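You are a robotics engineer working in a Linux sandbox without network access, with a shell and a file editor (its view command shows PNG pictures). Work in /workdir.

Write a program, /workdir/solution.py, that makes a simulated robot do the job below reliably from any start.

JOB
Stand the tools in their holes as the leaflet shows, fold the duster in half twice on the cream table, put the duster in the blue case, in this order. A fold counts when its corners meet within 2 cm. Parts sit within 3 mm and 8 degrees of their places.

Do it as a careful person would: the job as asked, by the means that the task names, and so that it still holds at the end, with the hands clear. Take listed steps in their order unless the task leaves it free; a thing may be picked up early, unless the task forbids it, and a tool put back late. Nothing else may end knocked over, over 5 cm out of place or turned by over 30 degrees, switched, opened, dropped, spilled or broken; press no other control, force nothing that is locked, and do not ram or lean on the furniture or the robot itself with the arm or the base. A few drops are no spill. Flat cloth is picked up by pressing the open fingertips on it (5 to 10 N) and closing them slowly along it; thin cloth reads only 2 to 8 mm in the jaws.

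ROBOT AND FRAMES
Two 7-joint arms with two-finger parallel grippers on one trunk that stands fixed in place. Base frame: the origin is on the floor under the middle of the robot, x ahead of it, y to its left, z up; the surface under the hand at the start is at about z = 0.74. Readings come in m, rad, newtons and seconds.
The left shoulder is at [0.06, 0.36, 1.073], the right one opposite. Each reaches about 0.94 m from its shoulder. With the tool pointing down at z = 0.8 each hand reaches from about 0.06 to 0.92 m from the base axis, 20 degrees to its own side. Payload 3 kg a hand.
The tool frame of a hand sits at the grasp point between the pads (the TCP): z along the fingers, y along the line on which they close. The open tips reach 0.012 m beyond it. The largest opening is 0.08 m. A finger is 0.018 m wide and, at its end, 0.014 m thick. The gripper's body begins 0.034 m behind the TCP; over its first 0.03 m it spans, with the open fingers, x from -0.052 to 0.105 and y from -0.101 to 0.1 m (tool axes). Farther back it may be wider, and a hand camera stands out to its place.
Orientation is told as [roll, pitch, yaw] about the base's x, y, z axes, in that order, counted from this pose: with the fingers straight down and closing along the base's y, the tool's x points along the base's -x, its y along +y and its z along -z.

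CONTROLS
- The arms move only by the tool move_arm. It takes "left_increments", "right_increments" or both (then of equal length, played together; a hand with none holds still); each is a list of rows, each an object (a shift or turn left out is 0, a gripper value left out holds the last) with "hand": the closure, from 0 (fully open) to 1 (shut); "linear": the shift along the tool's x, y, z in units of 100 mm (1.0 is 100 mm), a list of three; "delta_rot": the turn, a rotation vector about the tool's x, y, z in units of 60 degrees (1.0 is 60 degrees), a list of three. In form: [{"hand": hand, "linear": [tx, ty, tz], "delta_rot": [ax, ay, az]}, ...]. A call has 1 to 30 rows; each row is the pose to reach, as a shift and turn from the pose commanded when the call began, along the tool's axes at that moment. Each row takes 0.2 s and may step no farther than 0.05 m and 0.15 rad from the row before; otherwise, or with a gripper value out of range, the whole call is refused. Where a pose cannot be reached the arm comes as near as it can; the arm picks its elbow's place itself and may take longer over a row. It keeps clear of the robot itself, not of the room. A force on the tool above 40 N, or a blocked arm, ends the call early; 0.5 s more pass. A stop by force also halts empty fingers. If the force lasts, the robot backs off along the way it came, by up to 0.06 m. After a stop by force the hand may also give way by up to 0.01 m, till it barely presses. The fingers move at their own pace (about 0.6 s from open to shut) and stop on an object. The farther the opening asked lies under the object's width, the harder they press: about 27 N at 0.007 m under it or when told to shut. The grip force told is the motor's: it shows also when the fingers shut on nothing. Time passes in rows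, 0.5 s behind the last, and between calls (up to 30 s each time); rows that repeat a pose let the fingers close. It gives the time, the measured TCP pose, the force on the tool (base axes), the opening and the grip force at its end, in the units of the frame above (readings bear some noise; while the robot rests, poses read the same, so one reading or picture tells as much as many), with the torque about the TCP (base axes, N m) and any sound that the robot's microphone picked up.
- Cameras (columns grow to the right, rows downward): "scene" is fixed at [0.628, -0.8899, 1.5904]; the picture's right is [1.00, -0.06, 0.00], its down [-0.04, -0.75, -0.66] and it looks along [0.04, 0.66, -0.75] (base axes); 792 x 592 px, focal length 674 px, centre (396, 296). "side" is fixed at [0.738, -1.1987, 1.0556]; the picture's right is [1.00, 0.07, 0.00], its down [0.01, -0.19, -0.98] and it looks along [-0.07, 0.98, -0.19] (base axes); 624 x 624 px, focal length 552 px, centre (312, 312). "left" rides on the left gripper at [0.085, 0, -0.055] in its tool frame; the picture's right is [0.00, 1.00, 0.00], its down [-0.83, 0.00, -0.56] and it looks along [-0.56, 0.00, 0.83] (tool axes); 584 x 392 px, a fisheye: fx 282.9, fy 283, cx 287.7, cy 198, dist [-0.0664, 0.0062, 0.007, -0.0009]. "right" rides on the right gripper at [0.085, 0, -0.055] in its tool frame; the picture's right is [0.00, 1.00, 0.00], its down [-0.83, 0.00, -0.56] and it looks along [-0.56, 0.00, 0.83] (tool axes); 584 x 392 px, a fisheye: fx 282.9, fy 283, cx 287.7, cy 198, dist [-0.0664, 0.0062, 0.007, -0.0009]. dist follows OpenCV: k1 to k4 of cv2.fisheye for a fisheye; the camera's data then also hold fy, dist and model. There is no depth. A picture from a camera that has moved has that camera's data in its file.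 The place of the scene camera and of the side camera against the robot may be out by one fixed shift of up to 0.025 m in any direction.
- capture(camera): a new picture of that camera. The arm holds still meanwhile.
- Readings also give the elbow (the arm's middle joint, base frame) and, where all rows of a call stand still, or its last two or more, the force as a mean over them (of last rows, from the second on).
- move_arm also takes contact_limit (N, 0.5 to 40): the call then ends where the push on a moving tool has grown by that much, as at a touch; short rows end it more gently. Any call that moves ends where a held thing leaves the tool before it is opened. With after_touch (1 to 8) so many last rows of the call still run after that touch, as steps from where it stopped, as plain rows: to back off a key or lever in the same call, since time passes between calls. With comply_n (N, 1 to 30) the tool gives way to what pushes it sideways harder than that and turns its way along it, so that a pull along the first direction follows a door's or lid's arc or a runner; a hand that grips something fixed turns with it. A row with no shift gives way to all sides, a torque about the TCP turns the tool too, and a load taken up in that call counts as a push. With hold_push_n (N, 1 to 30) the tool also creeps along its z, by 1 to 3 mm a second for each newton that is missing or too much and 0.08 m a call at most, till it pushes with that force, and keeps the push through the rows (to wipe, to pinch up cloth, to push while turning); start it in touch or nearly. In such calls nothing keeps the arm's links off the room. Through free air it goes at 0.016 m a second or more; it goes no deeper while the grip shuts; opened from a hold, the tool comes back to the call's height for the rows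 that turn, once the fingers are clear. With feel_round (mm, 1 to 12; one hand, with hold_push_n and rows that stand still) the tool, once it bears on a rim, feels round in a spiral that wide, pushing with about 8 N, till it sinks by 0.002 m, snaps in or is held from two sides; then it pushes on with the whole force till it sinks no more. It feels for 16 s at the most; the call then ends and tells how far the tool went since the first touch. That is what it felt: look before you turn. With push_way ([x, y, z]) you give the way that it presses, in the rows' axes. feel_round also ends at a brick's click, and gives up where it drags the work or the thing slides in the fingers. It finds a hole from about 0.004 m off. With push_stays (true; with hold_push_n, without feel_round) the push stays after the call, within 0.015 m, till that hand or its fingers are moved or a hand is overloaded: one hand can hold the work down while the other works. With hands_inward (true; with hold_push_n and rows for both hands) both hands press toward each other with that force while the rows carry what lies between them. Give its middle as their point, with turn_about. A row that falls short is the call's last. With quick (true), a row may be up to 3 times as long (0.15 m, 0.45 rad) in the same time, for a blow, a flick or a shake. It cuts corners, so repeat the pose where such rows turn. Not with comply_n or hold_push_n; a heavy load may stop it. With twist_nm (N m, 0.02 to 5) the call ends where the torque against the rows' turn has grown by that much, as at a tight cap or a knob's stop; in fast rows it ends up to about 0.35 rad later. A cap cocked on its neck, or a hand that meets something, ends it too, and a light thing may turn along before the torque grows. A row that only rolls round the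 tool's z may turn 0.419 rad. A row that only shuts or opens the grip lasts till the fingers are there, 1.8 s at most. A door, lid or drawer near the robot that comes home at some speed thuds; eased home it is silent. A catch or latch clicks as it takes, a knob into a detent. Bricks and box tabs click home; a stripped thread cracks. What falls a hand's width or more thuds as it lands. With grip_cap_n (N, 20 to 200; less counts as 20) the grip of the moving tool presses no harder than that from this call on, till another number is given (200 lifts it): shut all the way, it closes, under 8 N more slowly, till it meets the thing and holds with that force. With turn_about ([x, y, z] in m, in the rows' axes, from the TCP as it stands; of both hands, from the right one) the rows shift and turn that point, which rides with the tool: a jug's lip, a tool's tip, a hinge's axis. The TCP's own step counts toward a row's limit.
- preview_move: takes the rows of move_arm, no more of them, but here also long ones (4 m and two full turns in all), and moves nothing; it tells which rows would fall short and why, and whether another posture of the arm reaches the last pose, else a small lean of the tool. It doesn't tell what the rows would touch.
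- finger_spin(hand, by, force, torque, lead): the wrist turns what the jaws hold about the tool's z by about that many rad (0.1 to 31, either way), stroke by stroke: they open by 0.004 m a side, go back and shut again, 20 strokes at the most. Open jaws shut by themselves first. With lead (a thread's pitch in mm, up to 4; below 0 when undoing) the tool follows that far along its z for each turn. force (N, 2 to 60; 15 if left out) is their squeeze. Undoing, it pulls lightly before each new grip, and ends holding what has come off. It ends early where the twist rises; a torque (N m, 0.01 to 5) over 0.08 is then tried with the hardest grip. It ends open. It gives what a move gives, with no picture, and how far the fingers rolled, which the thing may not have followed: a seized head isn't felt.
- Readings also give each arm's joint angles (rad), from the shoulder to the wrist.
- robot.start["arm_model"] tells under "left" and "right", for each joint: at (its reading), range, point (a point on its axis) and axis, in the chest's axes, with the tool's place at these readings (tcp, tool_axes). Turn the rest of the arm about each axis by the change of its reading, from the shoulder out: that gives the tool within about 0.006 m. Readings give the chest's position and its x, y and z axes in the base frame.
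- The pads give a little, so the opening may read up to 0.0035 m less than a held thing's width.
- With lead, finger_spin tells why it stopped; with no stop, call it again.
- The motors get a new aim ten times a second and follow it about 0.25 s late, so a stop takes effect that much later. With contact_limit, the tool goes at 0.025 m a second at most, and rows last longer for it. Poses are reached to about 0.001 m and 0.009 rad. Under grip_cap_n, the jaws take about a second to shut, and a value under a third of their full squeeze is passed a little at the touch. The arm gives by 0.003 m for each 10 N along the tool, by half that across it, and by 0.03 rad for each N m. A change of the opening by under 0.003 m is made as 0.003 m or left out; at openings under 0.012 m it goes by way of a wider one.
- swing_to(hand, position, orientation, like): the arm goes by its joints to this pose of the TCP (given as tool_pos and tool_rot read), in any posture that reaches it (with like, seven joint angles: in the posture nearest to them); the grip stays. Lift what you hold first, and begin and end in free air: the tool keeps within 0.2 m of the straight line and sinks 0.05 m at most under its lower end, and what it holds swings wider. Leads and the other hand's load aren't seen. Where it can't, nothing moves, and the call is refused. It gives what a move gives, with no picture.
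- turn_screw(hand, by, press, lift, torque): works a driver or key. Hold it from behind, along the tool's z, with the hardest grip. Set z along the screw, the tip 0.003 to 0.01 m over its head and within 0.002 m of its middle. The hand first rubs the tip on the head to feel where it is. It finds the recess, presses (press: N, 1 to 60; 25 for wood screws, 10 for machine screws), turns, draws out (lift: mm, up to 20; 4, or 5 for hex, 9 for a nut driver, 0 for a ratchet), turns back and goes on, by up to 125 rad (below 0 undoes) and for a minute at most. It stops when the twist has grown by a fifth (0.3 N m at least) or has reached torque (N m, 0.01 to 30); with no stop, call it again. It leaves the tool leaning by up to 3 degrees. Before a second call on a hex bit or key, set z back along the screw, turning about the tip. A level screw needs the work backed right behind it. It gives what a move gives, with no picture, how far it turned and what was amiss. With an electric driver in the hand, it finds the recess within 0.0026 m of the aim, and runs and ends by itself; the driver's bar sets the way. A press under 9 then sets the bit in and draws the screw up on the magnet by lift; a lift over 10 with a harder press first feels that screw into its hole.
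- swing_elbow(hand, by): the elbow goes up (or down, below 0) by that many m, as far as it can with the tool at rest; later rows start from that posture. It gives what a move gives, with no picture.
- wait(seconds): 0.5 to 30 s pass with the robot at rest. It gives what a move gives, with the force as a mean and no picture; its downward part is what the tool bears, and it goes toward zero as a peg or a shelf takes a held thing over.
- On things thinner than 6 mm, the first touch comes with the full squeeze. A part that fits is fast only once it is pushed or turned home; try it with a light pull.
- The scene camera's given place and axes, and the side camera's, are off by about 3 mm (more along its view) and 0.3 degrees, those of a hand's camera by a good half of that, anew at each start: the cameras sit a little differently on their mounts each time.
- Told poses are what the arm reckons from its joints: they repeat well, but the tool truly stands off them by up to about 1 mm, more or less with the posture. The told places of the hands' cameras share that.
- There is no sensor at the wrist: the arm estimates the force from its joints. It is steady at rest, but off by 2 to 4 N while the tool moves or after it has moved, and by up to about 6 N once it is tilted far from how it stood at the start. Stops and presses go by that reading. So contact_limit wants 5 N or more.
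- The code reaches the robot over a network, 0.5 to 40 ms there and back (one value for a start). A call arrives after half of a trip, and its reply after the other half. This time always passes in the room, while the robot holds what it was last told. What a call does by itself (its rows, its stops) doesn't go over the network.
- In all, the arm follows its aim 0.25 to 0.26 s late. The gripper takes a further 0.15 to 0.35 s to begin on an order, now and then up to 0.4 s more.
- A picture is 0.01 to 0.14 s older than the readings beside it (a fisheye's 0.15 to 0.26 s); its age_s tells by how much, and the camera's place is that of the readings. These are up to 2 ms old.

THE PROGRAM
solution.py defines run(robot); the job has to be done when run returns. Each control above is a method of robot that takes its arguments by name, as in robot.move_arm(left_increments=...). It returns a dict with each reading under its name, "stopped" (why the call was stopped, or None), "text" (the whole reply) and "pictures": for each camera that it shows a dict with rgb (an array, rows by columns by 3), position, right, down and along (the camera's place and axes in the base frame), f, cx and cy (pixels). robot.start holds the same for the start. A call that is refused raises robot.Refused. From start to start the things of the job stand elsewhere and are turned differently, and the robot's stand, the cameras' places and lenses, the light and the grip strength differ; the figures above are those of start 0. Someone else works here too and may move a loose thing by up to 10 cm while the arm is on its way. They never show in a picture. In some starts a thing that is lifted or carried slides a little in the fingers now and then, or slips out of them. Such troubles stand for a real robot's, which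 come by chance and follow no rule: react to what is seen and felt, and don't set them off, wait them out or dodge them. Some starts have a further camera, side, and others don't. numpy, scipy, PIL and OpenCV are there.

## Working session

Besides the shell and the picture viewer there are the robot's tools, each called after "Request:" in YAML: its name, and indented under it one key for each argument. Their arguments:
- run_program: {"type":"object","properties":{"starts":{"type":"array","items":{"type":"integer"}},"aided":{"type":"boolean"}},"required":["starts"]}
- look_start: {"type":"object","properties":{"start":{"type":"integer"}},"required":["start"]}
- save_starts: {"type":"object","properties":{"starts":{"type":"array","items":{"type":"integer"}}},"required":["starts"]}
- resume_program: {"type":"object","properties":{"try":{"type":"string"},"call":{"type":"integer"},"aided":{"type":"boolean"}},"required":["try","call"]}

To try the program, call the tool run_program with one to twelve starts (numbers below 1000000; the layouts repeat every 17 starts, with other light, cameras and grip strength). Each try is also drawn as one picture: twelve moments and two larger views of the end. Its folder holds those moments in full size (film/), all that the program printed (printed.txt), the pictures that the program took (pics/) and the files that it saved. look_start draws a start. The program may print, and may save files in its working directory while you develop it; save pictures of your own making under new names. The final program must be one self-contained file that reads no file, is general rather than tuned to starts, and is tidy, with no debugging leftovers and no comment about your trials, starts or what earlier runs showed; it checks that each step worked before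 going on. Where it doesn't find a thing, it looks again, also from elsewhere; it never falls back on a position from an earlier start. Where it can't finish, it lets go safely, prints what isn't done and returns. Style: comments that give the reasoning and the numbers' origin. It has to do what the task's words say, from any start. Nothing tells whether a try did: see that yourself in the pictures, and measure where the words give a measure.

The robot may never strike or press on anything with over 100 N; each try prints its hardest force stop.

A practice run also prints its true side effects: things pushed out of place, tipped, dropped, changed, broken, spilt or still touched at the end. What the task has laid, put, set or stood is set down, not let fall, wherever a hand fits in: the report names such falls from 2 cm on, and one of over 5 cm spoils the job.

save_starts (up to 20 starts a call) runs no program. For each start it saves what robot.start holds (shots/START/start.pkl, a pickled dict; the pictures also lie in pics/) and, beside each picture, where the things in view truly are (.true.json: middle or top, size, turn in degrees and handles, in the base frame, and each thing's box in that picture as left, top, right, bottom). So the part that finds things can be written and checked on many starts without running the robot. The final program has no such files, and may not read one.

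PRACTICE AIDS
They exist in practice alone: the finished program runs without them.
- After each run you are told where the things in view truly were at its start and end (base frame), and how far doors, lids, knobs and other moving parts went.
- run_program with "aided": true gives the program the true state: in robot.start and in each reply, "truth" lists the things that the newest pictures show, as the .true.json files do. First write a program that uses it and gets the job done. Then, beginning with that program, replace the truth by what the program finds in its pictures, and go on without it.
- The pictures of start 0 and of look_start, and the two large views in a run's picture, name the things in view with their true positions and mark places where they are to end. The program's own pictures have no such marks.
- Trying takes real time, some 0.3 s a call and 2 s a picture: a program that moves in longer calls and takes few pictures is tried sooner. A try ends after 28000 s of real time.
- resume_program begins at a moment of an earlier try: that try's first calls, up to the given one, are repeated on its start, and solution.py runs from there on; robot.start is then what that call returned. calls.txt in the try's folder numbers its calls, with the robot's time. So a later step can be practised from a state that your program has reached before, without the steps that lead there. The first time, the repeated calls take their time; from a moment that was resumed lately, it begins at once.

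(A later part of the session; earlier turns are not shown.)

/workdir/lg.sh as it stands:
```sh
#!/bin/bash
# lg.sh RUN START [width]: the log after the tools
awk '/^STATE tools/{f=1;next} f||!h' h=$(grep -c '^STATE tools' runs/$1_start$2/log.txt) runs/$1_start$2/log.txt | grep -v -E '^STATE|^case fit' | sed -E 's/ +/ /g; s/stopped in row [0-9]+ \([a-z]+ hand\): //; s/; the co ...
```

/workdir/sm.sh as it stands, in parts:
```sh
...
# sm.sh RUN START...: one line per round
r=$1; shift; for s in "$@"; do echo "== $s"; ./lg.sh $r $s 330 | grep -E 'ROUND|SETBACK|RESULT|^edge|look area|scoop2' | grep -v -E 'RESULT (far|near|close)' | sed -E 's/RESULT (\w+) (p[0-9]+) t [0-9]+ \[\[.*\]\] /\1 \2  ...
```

Request:
run_program:
  starts: [155,156,157,158,159,160,161,162,163,164,165,166]
  aided: true

```text
start 155: the program ran to its end; ended at 3875 s after 1692 calls; force stops 5, the hardest at 40 N; side effects: none; picture: runs/076_start155/film.png
truly, at the start (base frame, m): blue case middle [0.539, -0.249, 0.753], turned 62.0 degrees; oiler middle [0.575, 0.05, 0.778], turned 8.0 degrees; drill chuck middle [0.722, -0.067, 0.766], turned -166.0 degrees; brass arbor middle [0.655, 0.139, 0.767], turned -58.0 degrees; chip brush middle [0.58, 0.004, 0.787], turned -40.0 degrees; marking crayon middle [0.682, -0.082, 0.781], turned -40.0 degrees; tommy bar middle [0.633, -0.041, 0.778], turned -40.0 degrees; duster middle [0.703, -0.361, 0.762], its own corners [[0.692, -0.26, 0.743], [0.762, -0.342, 0.741], [0.701, -0.425, 0.794], [0.628, -0.316, 0.768]], 22% lying open; cream table top [0.958, -0.435, 0.74], turned -45.0 degrees; blue case inside top [0.56, -0.259, 0.744], turned 62.0 degrees; tool block middle [0.643, -0.049, 0.749], turned -40.0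 degrees
truly, at the end (base frame, m): blue case middle [0.674, -0.428, 0.753], turned -34.0 degrees; oiler middle [0.662, -0.31, 0.784], turned -112.0 degrees; drill chuck middle [0.693, -0.33, 0.772], turned 168.0 degrees; brass arbor middle [0.72, -0.348, 0.773], turned -11.0 degrees; chip brush middle [0.746, -0.365, 0.787], turned 4.0 degrees; marking crayon middle [0.768, -0.38, 0.781], turned 24.0 degrees; tommy bar middle [0.79, -0.394, 0.778], turned -131.0 degrees; duster middle [0.49, -0.196, 0.745], its own corners [[0.502, -0.389, 0.75], [0.324, -0.251, 0.754], [0.476, -0.012, 0.748], [0.681, -0.166, 0.741]], 82% lying open; cream table top [0.958, -0.435, 0.74], turned -45.0 degrees; blue case inside top [0.661, -0.447, 0.744], turned -34.0 degrees; tool block middle [0.643, -0.049, 0.749], turned -40.0 degrees; leaflet middle [1.026, -0.203, 0.873], turned -47.0 degrees
Stopped: no fold came out with its corners together. Not done: fold the duster twice and put it in the case; slide the case back to its place.

start 156: the program ran to its end; ended at 3928 s after 1718 calls; force stops 29, the hardest at 40 N; side effects: none; picture: runs/076_start156/film.png
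truly, at the start (base frame, m): blue case middle [0.455, -0.21, 0.753], turned 31.0 degrees; oiler middle [0.58, -0.033, 0.778], turned -86.0 degrees; drill chuck middle [0.467, 0.01, 0.766], turned -67.0 degrees; brass arbor middle [0.588, 0.136, 0.767], turned -123.0 degrees; chip brush middle [0.497, -0.022, 0.787], turned -45.0 degrees; marking crayon middle [0.591, -0.117, 0.781], turned -45.0 degrees; tommy bar middle [0.546, -0.071, 0.778], turned -45.0 degrees; duster middle [0.61, -0.317, 0.759], its own corners [[0.64, -0.204, 0.744], [0.671, -0.294, 0.741], [0.599, -0.395, 0.741], [0.489, -0.349, 0.741]], 29% lying open; cream table top [0.887, -0.435, 0.74], turned -45.0 degrees; blue case inside top [0.467, -0.23, 0.744], turned 31.0 degrees; tool block middle [0.555, -0.081, 0.749], turned -45.0 degrees
truly, at the end (base frame, m): blue case middle [0.606, -0.428, 0.753], turned -34.0 degrees; oiler middle [0.595, -0.309, 0.784], turned -140.0 degrees; drill chuck middle [0.625, -0.33, 0.772], turned 91.0 degrees; brass arbor middle [0.653, -0.349, 0.773], turned -64.0 degrees; chip brush middle [0.677, -0.365, 0.787], turned 0.0 degrees; marking crayon middle [0.7, -0.379, 0.781], turned 62.0 degrees; tommy bar middle [0.722, -0.394, 0.778], turned 30.0 degrees; duster middle [0.397, -0.182, 0.743], its own corners [[0.247, -0.121, 0.735], [0.456, -0.33, 0.741], [0.458, -0.335, 0.744], [0.275, -0.125, 0.76]], 50% lying open; cream table top [0.887, -0.435, 0.74], turned -45.0 degrees; blue case inside top [0.593, -0.447, 0.744], turned -34.0 degrees; blue work t-shirt middle [0.898, -0.534, 0.784], its own corners (two of the hem, then the upper outer ends) [[0.838, -0.605, 0.743], [0.893, -0.514, 0.742], [0.928, -0.678, 0.752], [0.808, -0.54, 0.741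]], the middle of its top edge [0.997, -0.479, 0.745], 12% lying open
Stopped: no fold came out with its corners together. Not done: fold the duster twice and put it in the case; slide the case back to its place.

start 157: the program ran to its end; ended at 2206 s after 1004 calls; force stops 6, the hardest at 40 N; side effects: none; picture: runs/076_start157/film.png
truly, at the start (base frame, m): blue case middle [0.447, -0.242, 0.753], turned -46.0 degrees; oiler middle [0.524, -0.049, 0.784], turned -44.0 degrees; drill chuck middle [0.635, -0.088, 0.766], turned 68.0 degrees; brass arbor middle [0.616, -0.138, 0.773], turned -44.0 degrees; chip brush middle [0.499, -0.025, 0.787], turned -44.0 degrees; marking crayon middle [0.595, -0.117, 0.781], turned -44.0 degrees; tommy bar middle [0.548, -0.073, 0.778], turned -44.0 degrees; duster middle [0.62, -0.355, 0.755], its own corners [[0.659, -0.246, 0.741], [0.687, -0.33, 0.741], [0.621, -0.457, 0.741], [0.51, -0.356, 0.741]], 33% lying open; cream table top [0.923, -0.47, 0.74], turned -45.0 degrees; blue case inside top [0.43, -0.258, 0.744], turned -46.0 degrees; tool block middle [0.558, -0.082, 0.749], turned -44.0 degrees; leaflet middle [0.941, -0.218, 0.873], turned -50.0 degrees
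truly, at the end (base frame, m): blue case middle [0.448, -0.241, 0.753], turned -47.0 degrees; oiler middle [0.463, -0.122, 0.784], turned -95.0 degrees; drill chuck middle [0.489, -0.149, 0.772], turned -23.0 degrees; brass arbor middle [0.511, -0.174, 0.773], turned -55.0 degrees; chip brush middle [0.533, -0.195, 0.787], turned -17.0 degrees; marking crayon middle [0.551, -0.215, 0.781], turned 14.0 degrees; tommy bar middle [0.569, -0.233, 0.778], turned 85.0 degrees; duster middle [0.428, -0.255, 0.748], its own corners [[0.433, -0.159, 0.755], [0.433, -0.156, 0.754], [0.432, -0.157, 0.752], [0.43, -0.157, 0.745]], 26% lying open; cream table top [0.923, -0.47, 0.74], turned -45.0 degrees; blue case inside top [0.431, -0.256, 0.744], turned -47.0 degrees; tool block middle [0.558, -0.082, 0.749], turned -44.0 degrees
The tools stand in their holes, and the duster lies folded in the case.

start 158: the program ran to its end; ended at 3684 s after 1652 calls; force stops 29, the hardest at 40 N; side effects: none; picture: runs/076_start158/film.png
truly, at the start (base frame, m): blue case middle [0.493, -0.043, 0.753], turned -39.0 degrees; oiler middle [0.631, 0.256, 0.778], turned -125.0 degrees; drill chuck middle [0.619, 0.073, 0.772], turned -45.0 degrees; brass arbor middle [0.7, 0.069, 0.767], turned -169.0 degrees; chip brush middle [0.547, 0.144, 0.787], turned -45.0 degrees; marking crayon middle [0.641, 0.05, 0.781], turned -45.0 degrees; tommy bar middle [0.596, 0.095, 0.778], turned -45.0 degrees; duster middle [0.705, -0.143, 0.759], its own corners [[0.704, -0.045, 0.741], [0.761, -0.122, 0.741], [0.708, -0.202, 0.741], [0.665, -0.069, 0.754]], 22% lying open; cream table top [0.958, -0.294, 0.74], turned -45.0 degrees; blue case inside top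 [0.479, -0.061, 0.744], turned -39.0 degrees; tool block middle [0.605, 0.086, 0.749], turned -45.0 degrees; blue work t-shirt middle [0.968, -0.392, 0.784], its own corners (two of the hem, then the upper outer ends) [[0.908, -0.464, 0.743], [0.963, -0.373, 0.742], [0.999, -0.537, 0.752], [0.879, -0.398, 0.741]], the middle of its top edge [1.068, -0.338, 0.745], 12% lying open; leaflet middle [0.953, -0.06, 0.873], turned -44.0 degrees
truly, at the end (base frame, m): blue case middle [0.69, -0.275, 0.753], turned -44.0 degrees; oiler middle [0.7, -0.155, 0.784], turned -119.0 degrees; drill chuck middle [0.727, -0.181, 0.772], turned 78.0 degrees; brass arbor middle [0.75, -0.205, 0.773], turned -3.0 degrees; chip brush middle [0.773, -0.225, 0.787], turned -17.0 degrees; marking crayon middle [0.792, -0.244, 0.781], turned 30.0 degrees; tommy bar middle [0.812, -0.262, 0.778], turned 124.0 degrees; duster middle [0.482, -0.04, 0.744], its own corners [[0.455, 0.134, 0.757], [0.671, -0.023, 0.751], [0.472, -0.231, 0.746], [0.329, -0.115, 0.75]], 79% lying open; cream table top [0.958, -0.294, 0.74], turned -45.0 degrees; blue case inside top [0.674, -0.291, 0.744], turned -44.0 degrees; tool block middle [0.605, 0.086, 0.749], turned -45.0 degrees; leaflet middle [0.953, -0.06, 0.873], turned -44.0 degrees
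Stopped: no fold came out with its corners together. Not done: fold the duster twice and put it in the case; slide the case back to its place.

start 159: the program ran to its end; ended at 3937 s after 1742 calls; force stops 17, the hardest at 40 N; side effects: none; picture: runs/076_start159/film.png
truly, at the start (base frame, m): blue case middle [0.444, -0.255, 0.753], turned 57.0 degrees; oiler middle [0.454, -0.042, 0.778], turned -15.0 degrees; drill chuck middle [0.633, -0.075, 0.766], turned 101.0 degrees; brass arbor middle [0.527, -0.13, 0.767], turned 3.0 degrees; chip brush middle [0.477, 0.003, 0.787], turned -45.0 degrees; marking crayon middle [0.571, -0.091, 0.781], turned -45.0 degrees; tommy bar middle [0.525, -0.046, 0.778], turned -45.0 degrees; duster middle [0.665, -0.304, 0.76], its own corners [[0.668, -0.208, 0.745], [0.714, -0.284, 0.741], [0.705, -0.365, 0.768], [0.573, -0.279, 0.745]], 21% lying open; cream table top [0.887, -0.435, 0.74], turned -45.0 degrees; blue case inside top [0.463, -0.267, 0.744], turned 57.0 degrees; tool block middle [0.535, -0.055, 0.749], turned -45.0 degrees
truly, at the end (base frame, m): blue case middle [0.619, -0.416, 0.753], turned -44.0 degrees; oiler middle [0.63, -0.296, 0.784], turned 84.0 degrees; drill chuck middle [0.657, -0.323, 0.772], turned 161.0 degrees; brass arbor middle [0.68, -0.345, 0.773], turned 51.0 degrees; chip brush middle [0.702, -0.366, 0.787], turned -21.0 degrees; marking crayon middle [0.721, -0.385, 0.781], turned 14.0 degrees; tommy bar middle [0.74, -0.403, 0.778], turned 14.0 degrees; duster middle [0.476, -0.217, 0.759], its own corners [[0.532, -0.306, 0.755], [0.558, -0.322, 0.75], [0.357, -0.192, 0.759], [0.399, -0.145, 0.743]], 20% lying open; cream table top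 [0.887, -0.435, 0.74], turned -45.0 degrees; blue case inside top [0.603, -0.432, 0.744], turned -44.0 degrees; tool block middle [0.534, -0.055, 0.749], turned -45.0 degrees; leaflet middle [0.9, -0.15, 0.873], turned -47.0 degrees
Stopped: no fold came out with its corners together. Not done: fold the duster twice and put it in the case; slide the case back to its place.

start 160: the program ran to its end; ended at 2333 s after 1068 calls; force stops 4, the hardest at 40 N; side effects: none; picture: runs/076_start160/film.png
truly, at the start (base frame, m): blue case middle [0.496, -0.111, 0.753], turned -136.0 degrees; oiler middle [0.63, -0.042, 0.778], turned -89.0 degrees; drill chuck middle [0.566, 0.083, 0.766], turned -112.0 degrees; brass arbor middle [0.579, 0.135, 0.767], turned 46.0 degrees; chip brush middle [0.64, 0.12, 0.787], turned -53.0 degrees; marking crayon middle [0.72, 0.014, 0.781], turned -53.0 degrees; tommy bar middle [0.682, 0.065, 0.778], turned -53.0 degrees; duster middle [0.742, -0.255, 0.761], its own corners [[0.752, -0.153, 0.741], [0.797, -0.236, 0.741], [0.753, -0.326, 0.789], [0.679, -0.206, 0.75]], 22% lying open; cream table top [0.993, -0.329, 0.74], turned -45.0 degrees; blue case inside top [0.48, -0.094, 0.744], turned -136.0 degrees; tool block middle [0.69, 0.055, 0.749], turned -53.0 degrees
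truly, at the end (base frame, m): blue case middle [0.5, -0.114, 0.753], turned -137.0 degrees; oiler middle [0.619, -0.131, 0.784], turned -101.0 degrees; drill chuck middle [0.591, -0.156, 0.772], turned -133.0 degrees; brass arbor middle [0.567, -0.179, 0.773], turned -26.0 degrees; chip brush middle [0.545, -0.2, 0.787], turned -74.0 degrees; marking crayon middle [0.524, -0.218, 0.781], turned -66.0 degrees; tommy bar middle [0.506, -0.236, 0.778], turned -71.0 degrees; duster middle [0.488, -0.096, 0.749], its own corners [[0.59, -0.094, 0.748], [0.585, -0.097, 0.745], [0.584, -0.102, 0.764], [0.584, -0.101, 0.751]], 27% lying open; cream table top [0.993, -0.329, 0.74], turned -45.0 degrees; blue case inside top [0.485, -0.097, 0.744], turned -137.0 degrees; tool block middle [0.69, 0.055, 0.749], turned -53.0 degrees
The tools stand in their holes, and the duster lies folded in the case.

start 161: the program ran to its end; ended at 4131 s after 1841 calls; force stops 14, the hardest at 40 N; side effects: none; picture: runs/076_start161/film.png
truly, at the start (base frame, m): blue case middle [0.442, -0.234, 0.753], turned 143.0 degrees; oiler middle [0.424, -0.027, 0.778], turned 161.0 degrees; drill chuck middle [0.5, -0.062, 0.766], turned 56.0 degrees; brass arbor middle [0.599, -0.105, 0.767], turned -112.0 degrees; chip brush middle [0.522, 0.025, 0.787], turned -45.0 degrees; marking crayon middle [0.617, -0.069, 0.781], turned -45.0 degrees; tommy bar middle [0.572, -0.024, 0.778], turned -45.0 degrees; duster middle [0.624, -0.335, 0.756], its own corners [[0.644, -0.23, 0.749], [0.683, -0.308, 0.741], [0.647, -0.399, 0.741], [0.51, -0.345, 0.749]], 32% lying open; cream table top [0.887, -0.435, 0.74], turned -45.0 degrees; blue case inside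 top [0.456, -0.216, 0.744], turned 143.0 degrees; tool block middle [0.581, -0.033, 0.749], turned -45.0 degrees; leaflet middle [0.915, -0.163, 0.873], turned -44.0 degrees
truly, at the end (base frame, m): blue case middle [0.621, -0.418, 0.753], turned -45.0 degrees; oiler middle [0.635, -0.3, 0.784], turned -68.0 degrees; drill chuck middle [0.661, -0.326, 0.772], turned 150.0 degrees; brass arbor middle [0.684, -0.349, 0.773], turned -60.0 degrees; chip brush middle [0.706, -0.37, 0.787], turned 55.0 degrees; marking crayon middle [0.724, -0.39, 0.781], turned 37.0 degrees; tommy bar middle [0.742, -0.408, 0.778], turned 55.0 degrees; duster middle [0.436, -0.159, 0.75], its own corners [[0.391, 0.018, 0.744], [0.346, -0.263, 0.741], [0.623, -0.188, 0.747], [0.341, -0.216, 0.741]], 44% lying open; cream table top [0.887, -0.435, 0.74], turned -45.0 degrees; blue case inside top [0.605, -0.434, 0.744], turned -45.0 degrees; tool block middle [0.58, -0.033, 0.749], turned -45.0 degrees; leaflet middle [0.915, -0.163, 0.873], turned -44.0 degrees
Stopped: no fold came out with its corners together. Not done: fold the duster twice and put it in the case; slide the case back to its place.

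start 162: the program ran to its end; ended at 650 s after 345 calls; force stops 0; side effects: none; picture: runs/076_start162/film.png
truly, at the start (base frame, m): blue case middle [0.485, -0.133, 0.753], turned -35.0 degrees; oiler middle [0.594, 0.093, 0.778], turned 102.0 degrees; drill chuck middle [0.708, -0.004, 0.766], turned 119.0 degrees; brass arbor middle [0.641, 0.067, 0.767], turned 103.0 degrees; chip brush middle [0.546, 0.063, 0.787], turned -43.0 degrees; marking crayon middle [0.642, -0.029, 0.781], turned -43.0 degrees; tommy bar middle [0.596, 0.015, 0.778], turned -43.0 degrees; duster middle [0.707, -0.29, 0.761], its own corners [[0.717, -0.188, 0.741], [0.761, -0.271, 0.741], [0.717, -0.361, 0.789], [0.643, -0.241, 0.75]], 22% lying open; cream table top [0.958, -0.364, 0.74], turned -45.0 degrees; blue case inside top [0.472, -0.152, 0.744], turned -35.0 degrees; tool block middle [0.605, 0.006, 0.749], turned -43.0 degrees
truly, at the end (base frame, m): blue case middle [0.489, -0.138, 0.753], turned -36.0 degrees; oiler middle [0.483, -0.018, 0.784], turned 99.0 degrees; drill chuck middle [0.513, -0.041, 0.772], turned -163.0 degrees; brass arbor middle [0.54, -0.06, 0.773], turned 166.0 degrees; chip brush middle [0.564, -0.078, 0.787], turned -5.0 degrees; marking crayon middle [0.586, -0.094, 0.781], turned 35.0 degrees; tommy bar middle [0.607, -0.109, 0.778], turned -14.0 degrees; duster middle [0.477, -0.163, 0.748], its own corners [[0.458, -0.064, 0.747], [0.458, -0.067, 0.749], [0.461, -0.068, 0.753], [0.458, -0.066, 0.745]], 26% lying open; cream table top [0.958, -0.364, 0.74], turned -45.0 degrees; blue case inside top [0.476, -0.156, 0.744], turned -36.0 degrees; tool block middle [0.605, 0.006, 0.749], turned -43.0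 degrees
The tools stand in their holes, and the duster lies folded in the case.

start 163: the program ran to its end; ended at 2066 s after 930 calls; force stops 11, the hardest at 40 N; side effects: none; picture: runs/076_start163/film.png
truly, at the start (base frame, m): blue case middle [0.512, -0.219, 0.753], turned 124.0 degrees; oiler middle [0.572, -0.022, 0.784], turned -45.0 degrees; drill chuck middle [0.697, -0.062, 0.766], turned 108.0 degrees; brass arbor middle [0.627, -0.013, 0.767], turned -116.0 degrees; chip brush middle [0.547, 0.003, 0.787], turned -45.0 degrees; marking crayon middle [0.641, -0.091, 0.781], turned -45.0 degrees; tommy bar middle [0.596, -0.046, 0.778], turned -45.0 degrees; duster middle [0.707, -0.361, 0.761], its own corners [[0.717, -0.259, 0.741], [0.762, -0.341, 0.741], [0.718, -0.431, 0.789], [0.643, -0.312, 0.75]], 22% lying open; cream table top [0.958, -0.435, 0.74], turned -45.0 degrees; blue case inside top [0.531, -0.206, 0.744], turned 124.0 degrees; tool block middle [0.605, -0.055, 0.749], turned -45.0 degrees
truly, at the end (base frame, m): blue case middle [0.515, -0.219, 0.753], turned 125.0 degrees; oiler middle [0.482, -0.333, 0.784], turned -124.0 degrees; drill chuck middle [0.461, -0.303, 0.772], turned 169.0 degrees; brass arbor middle [0.441, -0.276, 0.773], turned -3.0 degrees; chip brush middle [0.424, -0.252, 0.787], turned -136.0 degrees; marking crayon middle [0.408, -0.23, 0.781], turned -144.0 degrees; tommy bar middle [0.394, -0.209, 0.778], turned -151.0 degrees; duster middle [0.539, -0.204, 0.748], its own corners [[0.522, -0.299, 0.756], [0.526, -0.299, 0.746], [0.523, -0.303, 0.749], [0.527, -0.3, 0.758]], 26% lying open; cream table top [0.958, -0.435, 0.74], turned -45.0 degrees; blue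 case inside top [0.534, -0.205, 0.744], turned 125.0 degrees; tool block middle [0.605, -0.055, 0.749], turned -45.0 degrees; leaflet middle [0.963, -0.164, 0.873], turned -46.0 degrees
The tools stand in their holes, and the duster lies folded in the case.

start 164: the program ran to its end; ended at 2622 s after 1196 calls; force stops 19, the hardest at 40 N; side effects: none; picture: runs/076_start164/film.png
truly, at the start (base frame, m): blue case middle [0.486, -0.056, 0.753], turned -49.0 degrees; oiler middle [0.595, 0.219, 0.778], turned -130.0 degrees; drill chuck middle [0.619, 0.073, 0.772], turned -45.0 degrees; brass arbor middle [0.686, 0.084, 0.767], turned 135.0 degrees; chip brush middle [0.547, 0.144, 0.787], turned -45.0 degrees; marking crayon middle [0.641, 0.05, 0.781], turned -45.0 degrees; tommy bar middle [0.596, 0.095, 0.778], turned -45.0 degrees; duster middle [0.717, -0.157, 0.763], its own corners [[0.711, -0.062, 0.755], [0.773, -0.138, 0.741], [0.732, -0.224, 0.741], [0.668, -0.1, 0.756]], 21% lying open; cream table top [0.958, -0.293, 0.74], turned -45.0 degrees; blue case inside top [0.468, -0.071, 0.744], turned -49.0 degrees; tool block middle [0.605, 0.086, 0.749], turned -45.0 degrees
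truly, at the end (base frame, m): blue case middle [0.485, -0.058, 0.753], turned -50.0 degrees; oiler middle [0.509, 0.059, 0.784], turned -152.0 degrees; drill chuck middle [0.533, 0.031, 0.772], turned 73.0 degrees; brass arbor middle [0.554, 0.005, 0.773], turned -100.0 degrees; chip brush middle [0.573, -0.017, 0.787], turned -25.0 degrees; marking crayon middle [0.591, -0.038, 0.781], turned 13.0 degrees; tommy bar middle [0.606, -0.058, 0.778], turned 84.0 degrees; duster middle [0.467, -0.067, 0.748], its own corners [[0.472, 0.029, 0.745], [0.476, 0.028, 0.745], [0.479, 0.03, 0.748], [0.481, 0.009, 0.753]], 26% lying open; cream table top [0.958, -0.293, 0.74], turned -45.0 degrees; blue case inside top [0.468, -0.072, 0.744], turned -50.0 degrees; tool block middle [0.605, 0.086, 0.749], turned -45.0 degrees
The tools stand in their holes, and the duster lies folded in the case.

start 165: the program ran to its end; ended at 1421 s after 678 calls; force stops 22, the hardest at 40 N; side effects: none; picture: runs/076_start165/film.png
truly, at the start (base frame, m): blue case middle [0.524, -0.264, 0.753], turned 28.0 degrees; oiler middle [0.615, 0.007, 0.778], turned 110.0 degrees; drill chuck middle [0.655, 0.162, 0.766], turned -138.0 degrees; brass arbor middle [0.537, -0.043, 0.767], turned 15.0 degrees; chip brush middle [0.547, 0.003, 0.787], turned -45.0 degrees; marking crayon middle [0.641, -0.091, 0.781], turned -45.0 degrees; tommy bar middle [0.596, -0.046, 0.778], turned -45.0 degrees; duster middle [0.703, -0.373, 0.757], its own corners [[0.716, -0.259, 0.741], [0.762, -0.342, 0.741], [0.719, -0.459, 0.744], [0.599, -0.395, 0.777]], 27% lying open; cream table top [0.958, -0.435, 0.74], turned -45.0 degrees; blue case inside top [0.534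, -0.284, 0.744], turned 28.0 degrees; tool block middle [0.605, -0.055, 0.749], turned -45.0 degrees
truly, at the end (base frame, m): blue case middle [0.521, -0.27, 0.753], turned 29.0 degrees; oiler middle [0.411, -0.224, 0.784], turned 113.0 degrees; drill chuck middle [0.443, -0.207, 0.772], turned -18.0 degrees; brass arbor middle [0.472, -0.191, 0.773], turned 5.0 degrees; chip brush middle [0.499, -0.176, 0.787], turned 54.0 degrees; marking crayon middle [0.523, -0.163, 0.781], turned 106.0 degrees; tommy bar middle [0.546, -0.151, 0.778], turned 96.0 degrees; duster middle [0.53, -0.288, 0.748], its own corners [[0.441, -0.258, 0.762], [0.44, -0.261, 0.759], [0.436, -0.259, 0.747], [0.437, -0.26, 0.746]], 26% lying open; cream table top [0.958, -0.435, 0.74], turned -45.0 degrees; blue case inside top [0.533, -0.29, 0.744], turned 29.0 degrees; tool block middle [0.605, -0.055, 0.749], turned -45.0 degrees; leaflet middle [0.958, -0.183, 0.873], turned -43.0 degrees
The tools stand in their holes, and the duster lies folded in the case.

start 166: the program ran to its end; ended at 3937 s after 1784 calls; force stops 22, the hardest at 40 N; side effects: none; picture: runs/076_start166/film.png
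truly, at the start (base frame, m): blue case middle [0.422, -0.237, 0.753], turned -139.0 degrees; oiler middle [0.452, 0.031, 0.778], turned 130.0 degrees; drill chuck middle [0.501, -0.078, 0.766], turned -36.0 degrees; brass arbor middle [0.464, -0.056, 0.767], turned -145.0 degrees; chip brush middle [0.519, 0.008, 0.787], turned -43.0 degrees; marking crayon middle [0.617, -0.083, 0.781], turned -43.0 degrees; tommy bar middle [0.57, -0.039, 0.778], turned -43.0 degrees; duster middle [0.614, -0.311, 0.757], its own corners [[0.618, -0.195, 0.741], [0.674, -0.277, 0.742], [0.608, -0.371, 0.741], [0.523, -0.328, 0.741]], 28% lying open; cream table top [0.887, -0.435, 0.74], turned -45.0 degrees; blue case inside top [0.406, -0.22, 0.744], turned -139.0 degrees; tool block middle [0.579, -0.048, 0.749], turned -43.0 degrees
truly, at the end (base frame, m): blue case middle [0.626, -0.415, 0.753], turned -47.0 degrees; oiler middle [0.644, -0.296, 0.784], turned -133.0 degrees; drill chuck middle [0.669, -0.324, 0.772], turned -5.0 degrees; brass arbor middle [0.692, -0.348, 0.773], turned -82.0 degrees; chip brush middle [0.712, -0.37, 0.787], turned 18.0 degrees; marking crayon middle [0.73, -0.39, 0.781], turned 29.0 degrees; tommy bar middle [0.747, -0.407, 0.778], turned 20.0 degrees; duster middle [0.476, -0.189, 0.752], its own corners [[0.512, -0.266, 0.741], [0.47, -0.046, 0.749], [0.349, -0.292, 0.755], [0.475, -0.264, 0.741]], 38% lying open; cream table top [0.887, -0.435, 0.74], turned -45.0 degrees; blue case inside top [0.609, -0.43, 0.744], turned -47.0 degrees; tool block middle [0.579, -0.048, 0.749], turned -43.0 degrees; leaflet middle [0.886, -0.203, 0.873], turned -46.0 degrees
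Stopped: no fold came out with its corners together. Not done: fold the duster twice and put it in the case; slide the case back to its place.
```

```bash
cd /workdir; for s in $(seq 155 166); do echo "== $s rounds $(grep -c ROUND runs/076_start$s/log.txt) folds $(grep -c 'RESULT fold1' runs/076_start$s/log.txt)"; ./lg.sh 076 $s | grep SETBACK | sed -E 's/[0-9]+//g' | sort | uniq -c | sort -rn | sed 's/SETBACK//; s/  */ /g' | tr '\n' ';'; echo; done
```

```text
== 155 rounds 60 folds 7
 4 the corners do not meet after the second fold; 1 the second fold is not a plain square; 1 the first fold is not a plain strip; 1 the corners do not meet after the first fold;
== 156 rounds 60 folds 8
 2 the second fold is not a plain square; 2 the corners do not meet in the case; 2 the corners do not meet after the second fold; 2 the corners do not meet after the first fold;
== 157 rounds 30 folds 5
 2 the corners do not meet after the first fold; 1 the second fold is not a plain square; 1 the corners do not meet in the case;
== 158 rounds 60 folds 9
 3 the corners do not meet after the second fold; 3 the corners do not meet after the first fold; 2 the second fold is not a plain square; 2 the right hand does not hold the duster; 1 the left hand does not hold the duster; 1 the corners do not meet in the case;
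== 159 rounds 60 folds 11
 6 the corners do not meet after the second fold; 4 the corners do not meet after the first fold; 1 the right hand does not hold the duster; 1 the first fold is not a plain strip;
== 160 rounds 33 folds 4
 2 the corners do not meet after the second fold; 1 the right hand does not hold the duster; 1 the corners do not meet in the case;
== 161 rounds 60 folds 13
 5 the corners do not meet after the first fold; 3 the strip does not stand out as it should; 3 the right hand does not hold the duster; 1 the second fold is not a plain square; 1 the right arm did not get where it should; 1 the left hand does not hold the duster; 1 the corners do not meet in the case; 1 the corners do not meet after the second fold;
== 162 rounds 5 folds 1

== 163 rounds 28 folds 3
 2 the right hand does not hold the duster; 1 the second fold is not a plain square; 1 the corners do not meet in the case;
== 164 rounds 38 folds 5
 1 the second fold is not a plain square; 1 the right hand does not hold the duster; 1 the left hand does not hold the duster; 1 the corners do not meet in the case; 1 the corners do not meet after the second fold; 1 the corners do not meet after the first fold;
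== 165 rounds 20 folds 2
 4 the right hand does not hold the duster; 1 the corners do not meet after the second fold;
== 166 rounds 60 folds 13
 5 the corners do not meet after the first fold; 4 the strip does not stand out as it should; 3 the corners do not meet after the second fold; 1 the right hand does not hold the duster; 1 the right arm did not get where it should; 1 the first fold is not a plain strip;
```

```bash
cd /workdir; for s in 155 156 158 159 161 166; do echo "== $s"; ./lg.sh 076 $s 400| grep -E 'RESULT (close|fold1|fold2|case)' | sed -E 's/RESULT //; s/ t [0-9]+//; s/box \[[^]]*\] //; s/, /,/g; s/ +/ /g' | grep -v -E '^fold' | head -14; done
```

```text
== 155
closeS p49 [[-18,92,-3],[-16,93,2],[277,95,1],[280,94,2]] est [-0. -3.] False apart 3 h 8 pairs [2. 5.]
closeS p50 [[-18,92,-3],[-16,93,2],[277,95,1],[280,94,2]] est [ 2. -6.] pairs [2. 5.]
closeT p56 [[131,86,1],[129,84,2],[135,87,16],[133,88,17]] est [ 5. -1.] [ 2. -1.] apart 6 h 19 max 16 xy 6
closeS p63 [[-20,92,-3],[-15,96,13],[278,93,4],[280,91,10]] est [-0. 0.] False apart 0 h 8 pairs [ 6. 17.]
closeS p64 [[-20,92,-3],[-15,96,13],[278,93,4],[280,91,10]] est [-4. -6.] pairs [ 6. 17.]
closeS p84 [[-17,96,-17],[-9,95,-1],[271,73,3],[284,115,10]] est [-13. -42.] False apart 44 h -13 pairs [18. 45.]
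closeS p89 [[-14,94,-7],[-15,92,-5],[280,95,2],[281,91,4]] est [-1. -2.] False apart 2 h 7 pairs [3. 4.]
closeS p90 [[-14,94,-7],[-15,92,-5],[280,95,2],[281,91,4]] est [ 1. -4.] pairs [3. 4.]
closeT p96 [[127,89,1],[126,85,2],[133,88,15],[127,93,18]] est [ 8. -4.] [ 2. -5.] apart 9 h 23 max 18 xy 8
closeS p120 [[-19,93,-8],[-7,92,2],[277,96,1],[283,93,10]] est [-0. -1.] False apart 1 h 9 pairs [11. 16.]
closeS p121 [[-19,93,-8],[-7,92,2],[277,96,1],[283,93,10]] est [-0. -1.] pairs [11. 16.]
closeT p127 [[108,84,1],[113,84,3],[113,87,10],[119,89,19]] est [7. 2.] [2. 3.] apart 7 h 26 max 21 xy 12
closeS p144 [[-15,119,-14],[-18,97,-12],[270,94,4],[270,97,5]] est [ 0. -2.] False apart 2 h 11 pairs [ 3. 22.]
closeS p145 [[-15,119,-14],[-18,97,-12],[270,94,4],[270,97,5]] est [ -1. -10.] pairs [ 3. 22.]
== 156
closeS p44 [[-18,92,-8],[-14,91,-2],[271,95,1],[281,93,7]] est [-1. -3.] False apart 3 h 4 pairs [ 7. 12.]
closeS p45 [[-18,92,-8],[-14,91,-2],[271,95,1],[281,93,7]] est [ 2. -3.] pairs [ 7. 12.]
closeS p63 [[-16,93,-3],[-19,98,13],[281,92,1],[275,92,4]] est [ 4. -3.] False apart 5 h 9 pairs [ 7. 17.]
closeS p64 [[-16,93,-3],[-19,98,13],[281,92,1],[275,92,4]] est [-2. -1.] pairs [ 7. 17.]
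closeT p70 [[126,85,1],[120,83,3],[126,91,6],[116,93,23]] est [ 1. -1.] [-1. 1.] apart 2 h 13 max 26 xy 13
case p72 [[376,171,5],[379,173,6],[376,167,8],[383,164,27]] [150. 149.] 9 fill 0.95 max 24 xy 10
closeC p74 [[376,171,5],[379,173,6],[376,167,8],[383,164,27]] est [-4. 13.] False apart 14 h 15 max 24 xy 10
closeS p82 [[-12,92,4],[-8,92,12],[281,110,6],[286,102,8]] est [-1. -2.] False apart 2 h 7 pairs [9. 9.]
closeS p83 [[-12,92,4],[-8,92,12],[281,110,6],[286,102,8]] est [-4. -1.] pairs [9. 9.]
closeS p98 [[-17,93,2],[-18,92,7],[281,93,2],[268,99,19]] est [16. -5.] False apart 16 h 26 pairs [ 5. 22.]
closeS p103 [[-12,92,-4],[-19,94,4],[278,87,1],[282,119,4]] est [ 4. -0.] False apart 4 h 10 pairs [10. 32.]
closeS p104 [[-12,92,-4],[-19,94,4],[278,87,1],[282,119,4]] est [-0. -1.] pairs [10. 32.]
closeT p110 [[136,103,1],[128,76,1],[135,84,11],[126,82,18]] est [ 9. -5.] [10. -2.] apart 11 h 21 max 29 xy 28
closeS p124 [[-10,97,-11],[-19,92,2],[278,91,5],[273,89,6]] est [-0. -1.] False apart 1 h 4 pairs [ 5. 17.]
== 158
closeS p41 [[-18,93,-6],[-16,91,1],[276,97,1],[279,92,3]] est [-2. -2.] False apart 3 h 1 pairs [6. 8.]
closeS p42 [[-18,93,-6],[-16,91,1],[276,97,1],[279,92,3]] est [-1. -0.] pairs [6. 8.]
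closeS p56 [[-16,92,-5],[-14,93,-2],[281,96,1],[279,93,2]] est [0. 0.] False apart 0 h 3 pairs [4. 4.]
closeS p57 [[-16,92,-5],[-14,93,-2],[281,96,1],[279,93,2]] est [ 1. -2.] pairs [4. 4.]
closeS p75 [[-13,93,-7],[-18,94,-3],[281,96,1],[272,94,15]] est [ 8. -1.] False apart 8 h 16 pairs [ 6. 17.]
closeS p82 [[-12,95,-9],[-25,104,-8],[267,94,2],[279,99,7]] est [10. 1.] False apart 11 h 21 pairs [14. 16.]
closeS p87 [[-15,92,1],[-7,90,2],[286,122,1],[279,91,4]] est [5. 0.] False apart 5 h 11 pairs [ 8. 32.]
closeS p88 [[-15,92,1],[-7,90,2],[286,122,1],[279,91,4]] est [-1. -2.] pairs [ 8. 32.]
closeT p94 [[132,109,1],[120,83,3],[112,82,5],[125,85,8]] est [16. 1.] [16. 2.] apart 17 h 27 max 33 xy 32
closeS p107 [[-8,92,-13],[-18,94,-1],[276,93,5],[280,96,6]] est [-2. -6.] False apart 6 h 3 pairs [ 5. 16.]
closeS p108 [[-8,92,-13],[-18,94,-1],[276,93,5],[280,96,6]] est [-0. -1.] pairs [ 5. 16.]
closeT p114 [[121,88,6],[117,85,6],[122,89,12],[112,87,18]] est [11. 1.] [10. 0.] apart 11 h 25 max 15 xy 10
closeS p126 [[-16,92,-3],[-20,92,0],[280,97,6],[274,92,13]] est [6. 1.] False apart 6 h 14 pairs [ 5. 11.]
closeS p127 [[-16,92,-3],[-20,92,0],[280,97,6],[274,92,13]] est [ 1. -1.] pairs [ 5. 11.]
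== 159
closeS p43 [[-10,92,-9],[-10,98,-2],[280,96,1],[281,93,8]] est [-0. -1.] False apart 1 h 8 pairs [8. 9.]
closeS p44 [[-10,92,-9],[-10,98,-2],[280,96,1],[281,93,8]] est [-1. -9.] pairs [8. 9.]
closeT p50 [[126,88,1],[127,86,7],[128,88,12],[133,95,13]] est [6. 1.] [3. 1.] apart 6 h 21 max 15 xy 10
closeS p64 [[-17,92,-2],[-2,91,10],[281,99,4],[289,109,5]] est [ -0. -11.] False apart 11 h 8 pairs [13. 19.]
closeS p69 [[-14,95,3],[-21,94,6],[283,94,1],[275,91,10]] est [ 5. -1.] False apart 6 h 10 pairs [ 8. 12.]
closeS p70 [[-14,95,3],[-21,94,6],[283,94,1],[275,91,10]] est [ 1. -1.] pairs [ 8. 12.]
closeT p76 [[124,86,1],[126,91,3],[118,85,6],[114,91,9]] est [10. -5.] [ 9. -4.] apart 11 h 24 max 14 xy 13
closeS p86 [[-14,99,13],[-16,100,15],[282,96,6],[276,94,12]] est [ 0. -4.] False apart 4 h 6 pairs [3. 9.]
closeS p87 [[-14,99,13],[-16,100,15],[282,96,6],[276,94,12]] est [-2. -6.] pairs [3. 9.]
closeT p93 [[133,85,3],[128,84,7],[133,87,8],[126,86,8]] est [8. 1.] [9. 1.] apart 10 h 23 max 9 xy 8
closeS p103 [[-20,109,-4],[-17,96,10],[273,96,1],[270,94,12]] est [ 8. -1.] False apart 9 h 16 pairs [12. 19.]
closeS p110 [[-7,97,-11],[-19,95,7],[281,94,1],[271,95,4]] est [ 7. -1.] False apart 7 h 16 pairs [11. 22.]
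closeS p117 [[-16,95,-1],[-19,93,5],[278,92,1],[272,92,4]] est [-1. -1.] False apart 1 h 6 pairs [7. 7.]
closeS p118 [[-16,95,-1],[-19,93,5],[278,92,1],[272,92,4]] est [ 2. -1.] pairs [7. 7.]
== 161
closeS p44 [[-15,92,-6],[-18,92,1],[279,95,4],[277,91,4]] est [-0. -5.] False apart 5 h 3 pairs [4. 8.]
closeS p45 [[-15,92,-6],[-18,92,1],[279,95,4],[277,91,4]] est [ 3. -3.] pairs [4. 8.]
closeT p51 [[128,83,1],[132,88,1],[136,86,8],[130,91,20]] est [ 2. -7.] [-1. -7.] apart 7 h 12 max 21 xy 9
closeS p60 [[-11,93,-11],[-11,95,-6],[276,93,2],[281,92,6]] est [ 0. -0.] False apart 0 h 7 pairs [6. 6.]
closeS p61 [[-11,93,-11],[-11,95,-6],[276,93,2],[281,92,6]] est [-5. -4.] pairs [6. 6.]
closeT p67 [[126,82,2],[129,82,4],[130,86,12],[127,86,14]] est [ 1. -0.] [ 1. -1.] apart 1 h 14 max 13 xy 6
closeS p76 [[-4,96,-15],[-8,96,-14],[276,96,1],[274,93,3]] est [ 2. -2.] False apart 3 h 8 pairs [4. 4.]
closeS p77 [[-4,96,-15],[-8,96,-14],[276,96,1],[274,93,3]] est [-8. -2.] pairs [4. 4.]
closeS p82 [[-9,93,-14],[-5,90,2],[278,96,1],[286,110,7]] est [ 7. -4.] False apart 8 h 16 pairs [17. 17.]
closeS p87 [[-20,107,-16],[-11,97,-15],[274,96,1],[266,93,2]] est [7. 0.] False apart 7 h 14 pairs [ 9. 13.]
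closeS p88 [[-20,107,-16],[-11,97,-15],[274,96,1],[266,93,2]] est [-13. 1.] pairs [ 9. 13.]
closeS p93 [[-8,90,-13],[-14,91,-7],[282,96,1],[279,93,3]] est [-2. -4.] False apart 4 h 2 pairs [5. 8.]
closeS p94 [[-8,90,-13],[-14,91,-7],[282,96,1],[279,93,3]] est [-1. -3.] pairs [5. 8.]
closeS p99 [[-19,106,-15],[-12,97,-15],[276,95,1],[269,93,2]] est [ 7. -1.] False apart 7 h 14 pairs [ 8. 11.]
== 166
closeS p46 [[-11,89,-3],[-13,96,0],[282,108,1],[282,92,4]] est [ 0. -1.] False apart 1 h 6 pairs [ 8. 16.]
closeS p47 [[-11,89,-3],[-13,96,0],[282,108,1],[282,92,4]] est [-1. -0.] pairs [ 8. 16.]
closeT p53 [[133,97,1],[131,81,4],[133,84,12],[128,79,12]] est [7. 1.] [8. 2.] apart 8 h 19 max 21 xy 18
closeS p60 [[-18,91,6],[-10,107,19],[279,97,4],[281,93,6]] est [-1. 0.] False apart 1 h 8 pairs [ 5. 22.]
closeS p61 [[-18,91,6],[-10,107,19],[279,97,4],[281,93,6]] est [ -1. -16.] pairs [ 5. 22.]
closeS p68 [[-13,94,9],[-18,94,10],[283,96,1],[275,94,15]] est [ 8. -2.] False apart 8 h 16 pairs [ 5. 16.]
closeS p73 [[-17,90,-5],[-10,102,20],[278,94,1],[282,94,3]] est [-0. -2.] False apart 2 h 9 pairs [ 4. 28.]
closeS p74 [[-17,90,-5],[-10,102,20],[278,94,1],[282,94,3]] est [ -1. -18.] pairs [ 4. 28.]
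closeS p81 [[-16,95,8],[-20,94,9],[281,94,1],[267,98,13]] est [-1. -1.] False apart 2 h 2 pairs [ 4. 18.]
closeS p82 [[-16,95,8],[-20,94,9],[281,94,1],[267,98,13]] est [-0. -1.] pairs [ 4. 18.]
closeT p88 [[130,86,1],[123,87,7],[130,87,10],[121,89,10]] est [ 8. -1.] [ 8. -1.] apart 9 h 22 max 13 xy 9
closeS p105 [[-9,91,-13],[-8,93,-4],[279,97,4],[278,93,4]] est [-1. -1.] False apart 2 h 8 pairs [4. 9.]
closeS p106 [[-9,91,-13],[-8,93,-4],[279,97,4],[278,93,4]] est [-5. -2.] pairs [4. 9.]
closeS p111 [[-12,95,-14],[-17,108,-13],[278,92,1],[268,90,9]] est [10. -1.] False apart 11 h 21 pairs [13. 14.]
```

```bash
cd /workdir; for s in $(seq 155 166); do ./lg.sh 076 $s 400| grep -E 'RESULT (closeT|closeC|home)' | sed -E "s/RESULT /$s /; s/ t [0-9]+//; s/box \[[^]]*\] //; s/, /,/g; s/ +/ /g; s/close//; s/False //" ; done
```

```text
155 T p56 [[131,86,1],[129,84,2],[135,87,16],[133,88,17]] est [ 5. -1.] [ 2. -1.] apart 6 h 19 max 16 xy 6
155 T p96 [[127,89,1],[126,85,2],[133,88,15],[127,93,18]] est [ 8. -4.] [ 2. -5.] apart 9 h 23 max 18 xy 8
155 T p127 [[108,84,1],[113,84,3],[113,87,10],[119,89,19]] est [7. 2.] [2. 3.] apart 7 h 26 max 21 xy 12
155 T p151 [[112,80,3],[111,79,5],[113,84,23],[111,107,23]] est [ 1. -29.] [ 0. -28.] apart 29 h 17 max 34 xy 28
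156 T p70 [[126,85,1],[120,83,3],[126,91,6],[116,93,23]] est [ 1. -1.] [-1. 1.] apart 2 h 13 max 26 xy 13
156 C p74 [[376,171,5],[379,173,6],[376,167,8],[383,164,27]] est [-4. 13.] apart 14 h 15 max 24 xy 10
156 T p110 [[136,103,1],[128,76,1],[135,84,11],[126,82,18]] est [ 9. -5.] [10. -2.] apart 11 h 21 max 29 xy 28
156 T p131 [[119,83,2],[123,84,3],[114,82,3],[112,94,24]] est [ 6. -18.] [ -1. -18.] apart 19 h 15 max 26 xy 15
156 T p159 [[130,83,2],[127,79,3],[133,83,11],[124,90,22]] est [ 2. -2.] [ 1. -1.] apart 3 h 13 max 22 xy 12
156 C p163 [[366,159,6],[369,163,7],[366,160,14],[376,154,27]] est [-8. 9.] apart 12 h 23 max 24 xy 12
157 T p83 [[127,87,1],[123,86,5],[127,88,6],[115,89,8]] est [-0. -1.] [ 0. -3.] apart 3 h 7 max 14 xy 12
157 C p87 [[379,194,5],[380,195,9],[378,195,10],[385,193,12]] est [-7. 3.] apart 7 h 18 max 9 xy 7
157 T p106 [[128,88,1],[131,86,8],[125,85,8],[130,89,10]] est [-2. -3.] [-3. -3.] apart 4 h 10 max 9 xy 6
157 C p110 [[379,190,5],[380,191,12],[380,193,14],[381,191,15]] est [0. 1.] apart 1 h 9 max 10 xy 3
157 home p113 [[86,198,5],[88,199,12],[88,201,14],[90,199,15]] max 11 xy 4
158 T p94 [[132,109,1],[120,83,3],[112,82,5],[125,85,8]] est [16. 1.] [16. 2.] apart 17 h 27 max 33 xy 32
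158 T p114 [[121,88,6],[117,85,6],[122,89,12],[112,87,18]] est [11. 1.] [10. 0.] apart 11 h 25 max 15 xy 10
158 T p133 [[122,84,5],[117,81,7],[115,83,10],[124,82,11]] est [ 8. -1.] [ 8. -1.] apart 8 h 21 max 9 xy 9
158 T p161 [[124,81,1],[135,89,3],[129,88,6],[127,99,6]] est [-2. -9.] [-8. -5.] apart 10 h 9 max 19 xy 18
158 C p165 [[373,195,5],[381,194,8],[376,191,8],[373,176,10]] est [-7. 1.] apart 7 h 20 max 19 xy 19
159 T p50 [[126,88,1],[127,86,7],[128,88,12],[133,95,13]] est [6. 1.] [3. 1.] apart 6 h 21 max 15 xy 10
159 T p76 [[124,86,1],[126,91,3],[118,85,6],[114,91,9]] est [10. -5.] [ 9. -4.] apart 11 h 24 max 14 xy 13
159 T p93 [[133,85,3],[128,84,7],[133,87,8],[126,86,8]] est [8. 1.] [9. 1.] apart 10 h 23 max 9 xy 8
159 T p124 [[133,83,1],[130,82,2],[138,88,10],[126,87,17]] est [11. -4.] [ 8. -2.] apart 11 h 25 max 18 xy 12
159 T p140 [[141,97,2],[124,91,5],[126,87,7],[136,92,15]] est [ 4. -6.] [-9. -6.] apart 13 h 17 max 19 xy 19
159 T p161 [[126,90,1],[123,88,2],[131,92,10],[128,92,14]] est [ 8. -0.] [ 1. -1.] apart 8 h 21 max 13 xy 8
160 T p53 [[119,86,1],[112,83,3],[125,82,8],[116,80,11]] est [11. 2.] [4. 5.] apart 11 h 24 max 14 xy 13
160 T p71 [[133,85,5],[136,87,9],[125,83,11],[127,90,18]] est [ 3. -1.] [ 1. -2.] apart 3 h 14 max 15 xy 11
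160 C p75 [[371,192,9],[371,190,17],[378,193,17],[376,190,26]] est [-6. 3.] apart 7 h 21 max 18 xy 8
160 T p92 [[126,84,1],[121,80,2],[114,80,10],[124,82,11]] est [11. 1.] [11. 2.] apart 12 h 30 max 15 xy 12
160 T p114 [[117,85,1],[122,85,4],[119,87,6],[119,86,21]] est [-0. 1.] [-1. -0.] apart 2 h 19 max 20 xy 5
160 C p118 [[380,195,5],[374,197,8],[383,199,10],[384,198,24]] est [-2. 6.] apart 7 h 11 max 20 xy 10
160 home p121 [[204,201,5],[205,207,8],[206,197,11],[206,197,24]] max 20 xy 10
161 T p51 [[128,83,1],[132,88,1],[136,86,8],[130,91,20]] est [ 2. -7.] [-1. -7.] apart 7 h 12 max 21 xy 9
161 T p67 [[126,82,2],[129,82,4],[130,86,12],[127,86,14]] est [ 1. -0.] [ 1. -1.] apart 1 h 14 max 13 xy 6
161 T p123 [[113,85,1],[122,92,4],[117,90,14],[119,92,22]] est [-2. -6.] [-1. -7.] apart 7 h 17 max 23 xy 11
161 C p127 [[396,202,5],[389,198,8],[398,200,19],[394,200,26]] est [-7. -1.] apart 8 h 26 max 21 xy 9
161 T p148 [[146,106,1],[129,75,2],[107,72,2],[124,78,4]] est [12. -1.] [-0. 0.] apart 12 h 26 max 51 xy 51
162 T p49 [[115,86,1],[115,84,4],[116,89,5],[114,88,9]] est [1. 2.] [1. 2.] apart 3 h 9 max 8 xy 5
162 C p53 [[386,187,5],[385,190,7],[386,187,9],[389,188,13]] est [-0. -2.] apart 2 h 7 max 9 xy 5
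162 home p56 [[91,184,5],[90,185,7],[92,183,9],[95,185,13]] max 9 xy 5
163 T p56 [[133,93,1],[139,95,5],[128,92,9],[134,96,16]] est [ 4. -8.] [ 0. -7.] apart 9 h 14 max 15 xy 11
163 C p60 [[362,186,5],[363,188,10],[357,187,10],[361,186,22]] est [-8. 4.] apart 9 h 20 max 17 xy 6
163 T p99 [[116,88,3],[118,83,6],[119,88,10],[122,93,12]] est [3. 2.] [3. 2.] apart 4 h 17 max 12 xy 10
163 C p103 [[373,183,7],[371,189,10],[373,186,17],[370,182,18]] est [-1. -2.] apart 3 h 16 max 11 xy 7
163 home p107 [[255,116,6],[255,112,9],[252,114,16],[256,116,18]] max 12 xy 5
164 T p58 [[130,85,1],[128,85,3],[131,88,4],[114,93,29]] est [ 18. -10.] [ 18. -10.] apart 21 h 36 max 33 xy 18
164 T p76 [[126,95,1],[118,93,5],[121,93,6],[102,96,27]] est [2. 1.] [3. 1.] apart 3 h 12 max 35 xy 23
164 C p80 [[371,185,5],[375,187,7],[375,190,11],[398,188,33]] est [-23. 4.] apart 23 h 42 max 39 xy 27
164 T p121 [[126,89,1],[121,86,1],[124,86,2],[103,95,8]] est [ 1. -3.] [ 2. -3.] apart 4 h 9 max 25 xy 24
164 C p125 [[375,196,5],[378,198,5],[377,201,8],[396,189,13]] est [-1. 1.] apart 2 h 10 max 24 xy 23
164 home p128 [[85,209,5],[89,211,5],[90,215,8],[106,202,13]] max 23 xy 22
165 T p52 [[128,78,5],[126,78,6],[114,87,7],[131,80,8]] est [ 6. -14.] [ 6. -14.] apart 15 h 16 max 18 xy 18
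165 T p75 [[119,80,1],[118,78,4],[120,85,15],[119,82,18]] est [ 1. -11.] [ -3. -11.] apart 11 h 9 max 17 xy 8
165 C p79 [[375,178,6],[375,179,7],[378,176,18],[380,178,22]] est [-3. 1.] apart 3 h 12 max 17 xy 4
165 home p82 [[163,80,6],[162,80,7],[166,82,19],[165,85,22]] max 17 xy 5
166 T p53 [[133,97,1],[131,81,4],[133,84,12],[128,79,12]] est [7. 1.] [8. 2.] apart 8 h 19 max 21 xy 18
166 T p88 [[130,86,1],[123,87,7],[130,87,10],[121,89,10]] est [ 8. -1.] [ 8. -1.] apart 9 h 22 max 13 xy 9
166 T p157 [[124,82,1],[120,79,2],[119,87,20],[122,83,26]] est [ 3. -7.] [ 0. -6.] apart 8 h 21 max 25 xy 8
```

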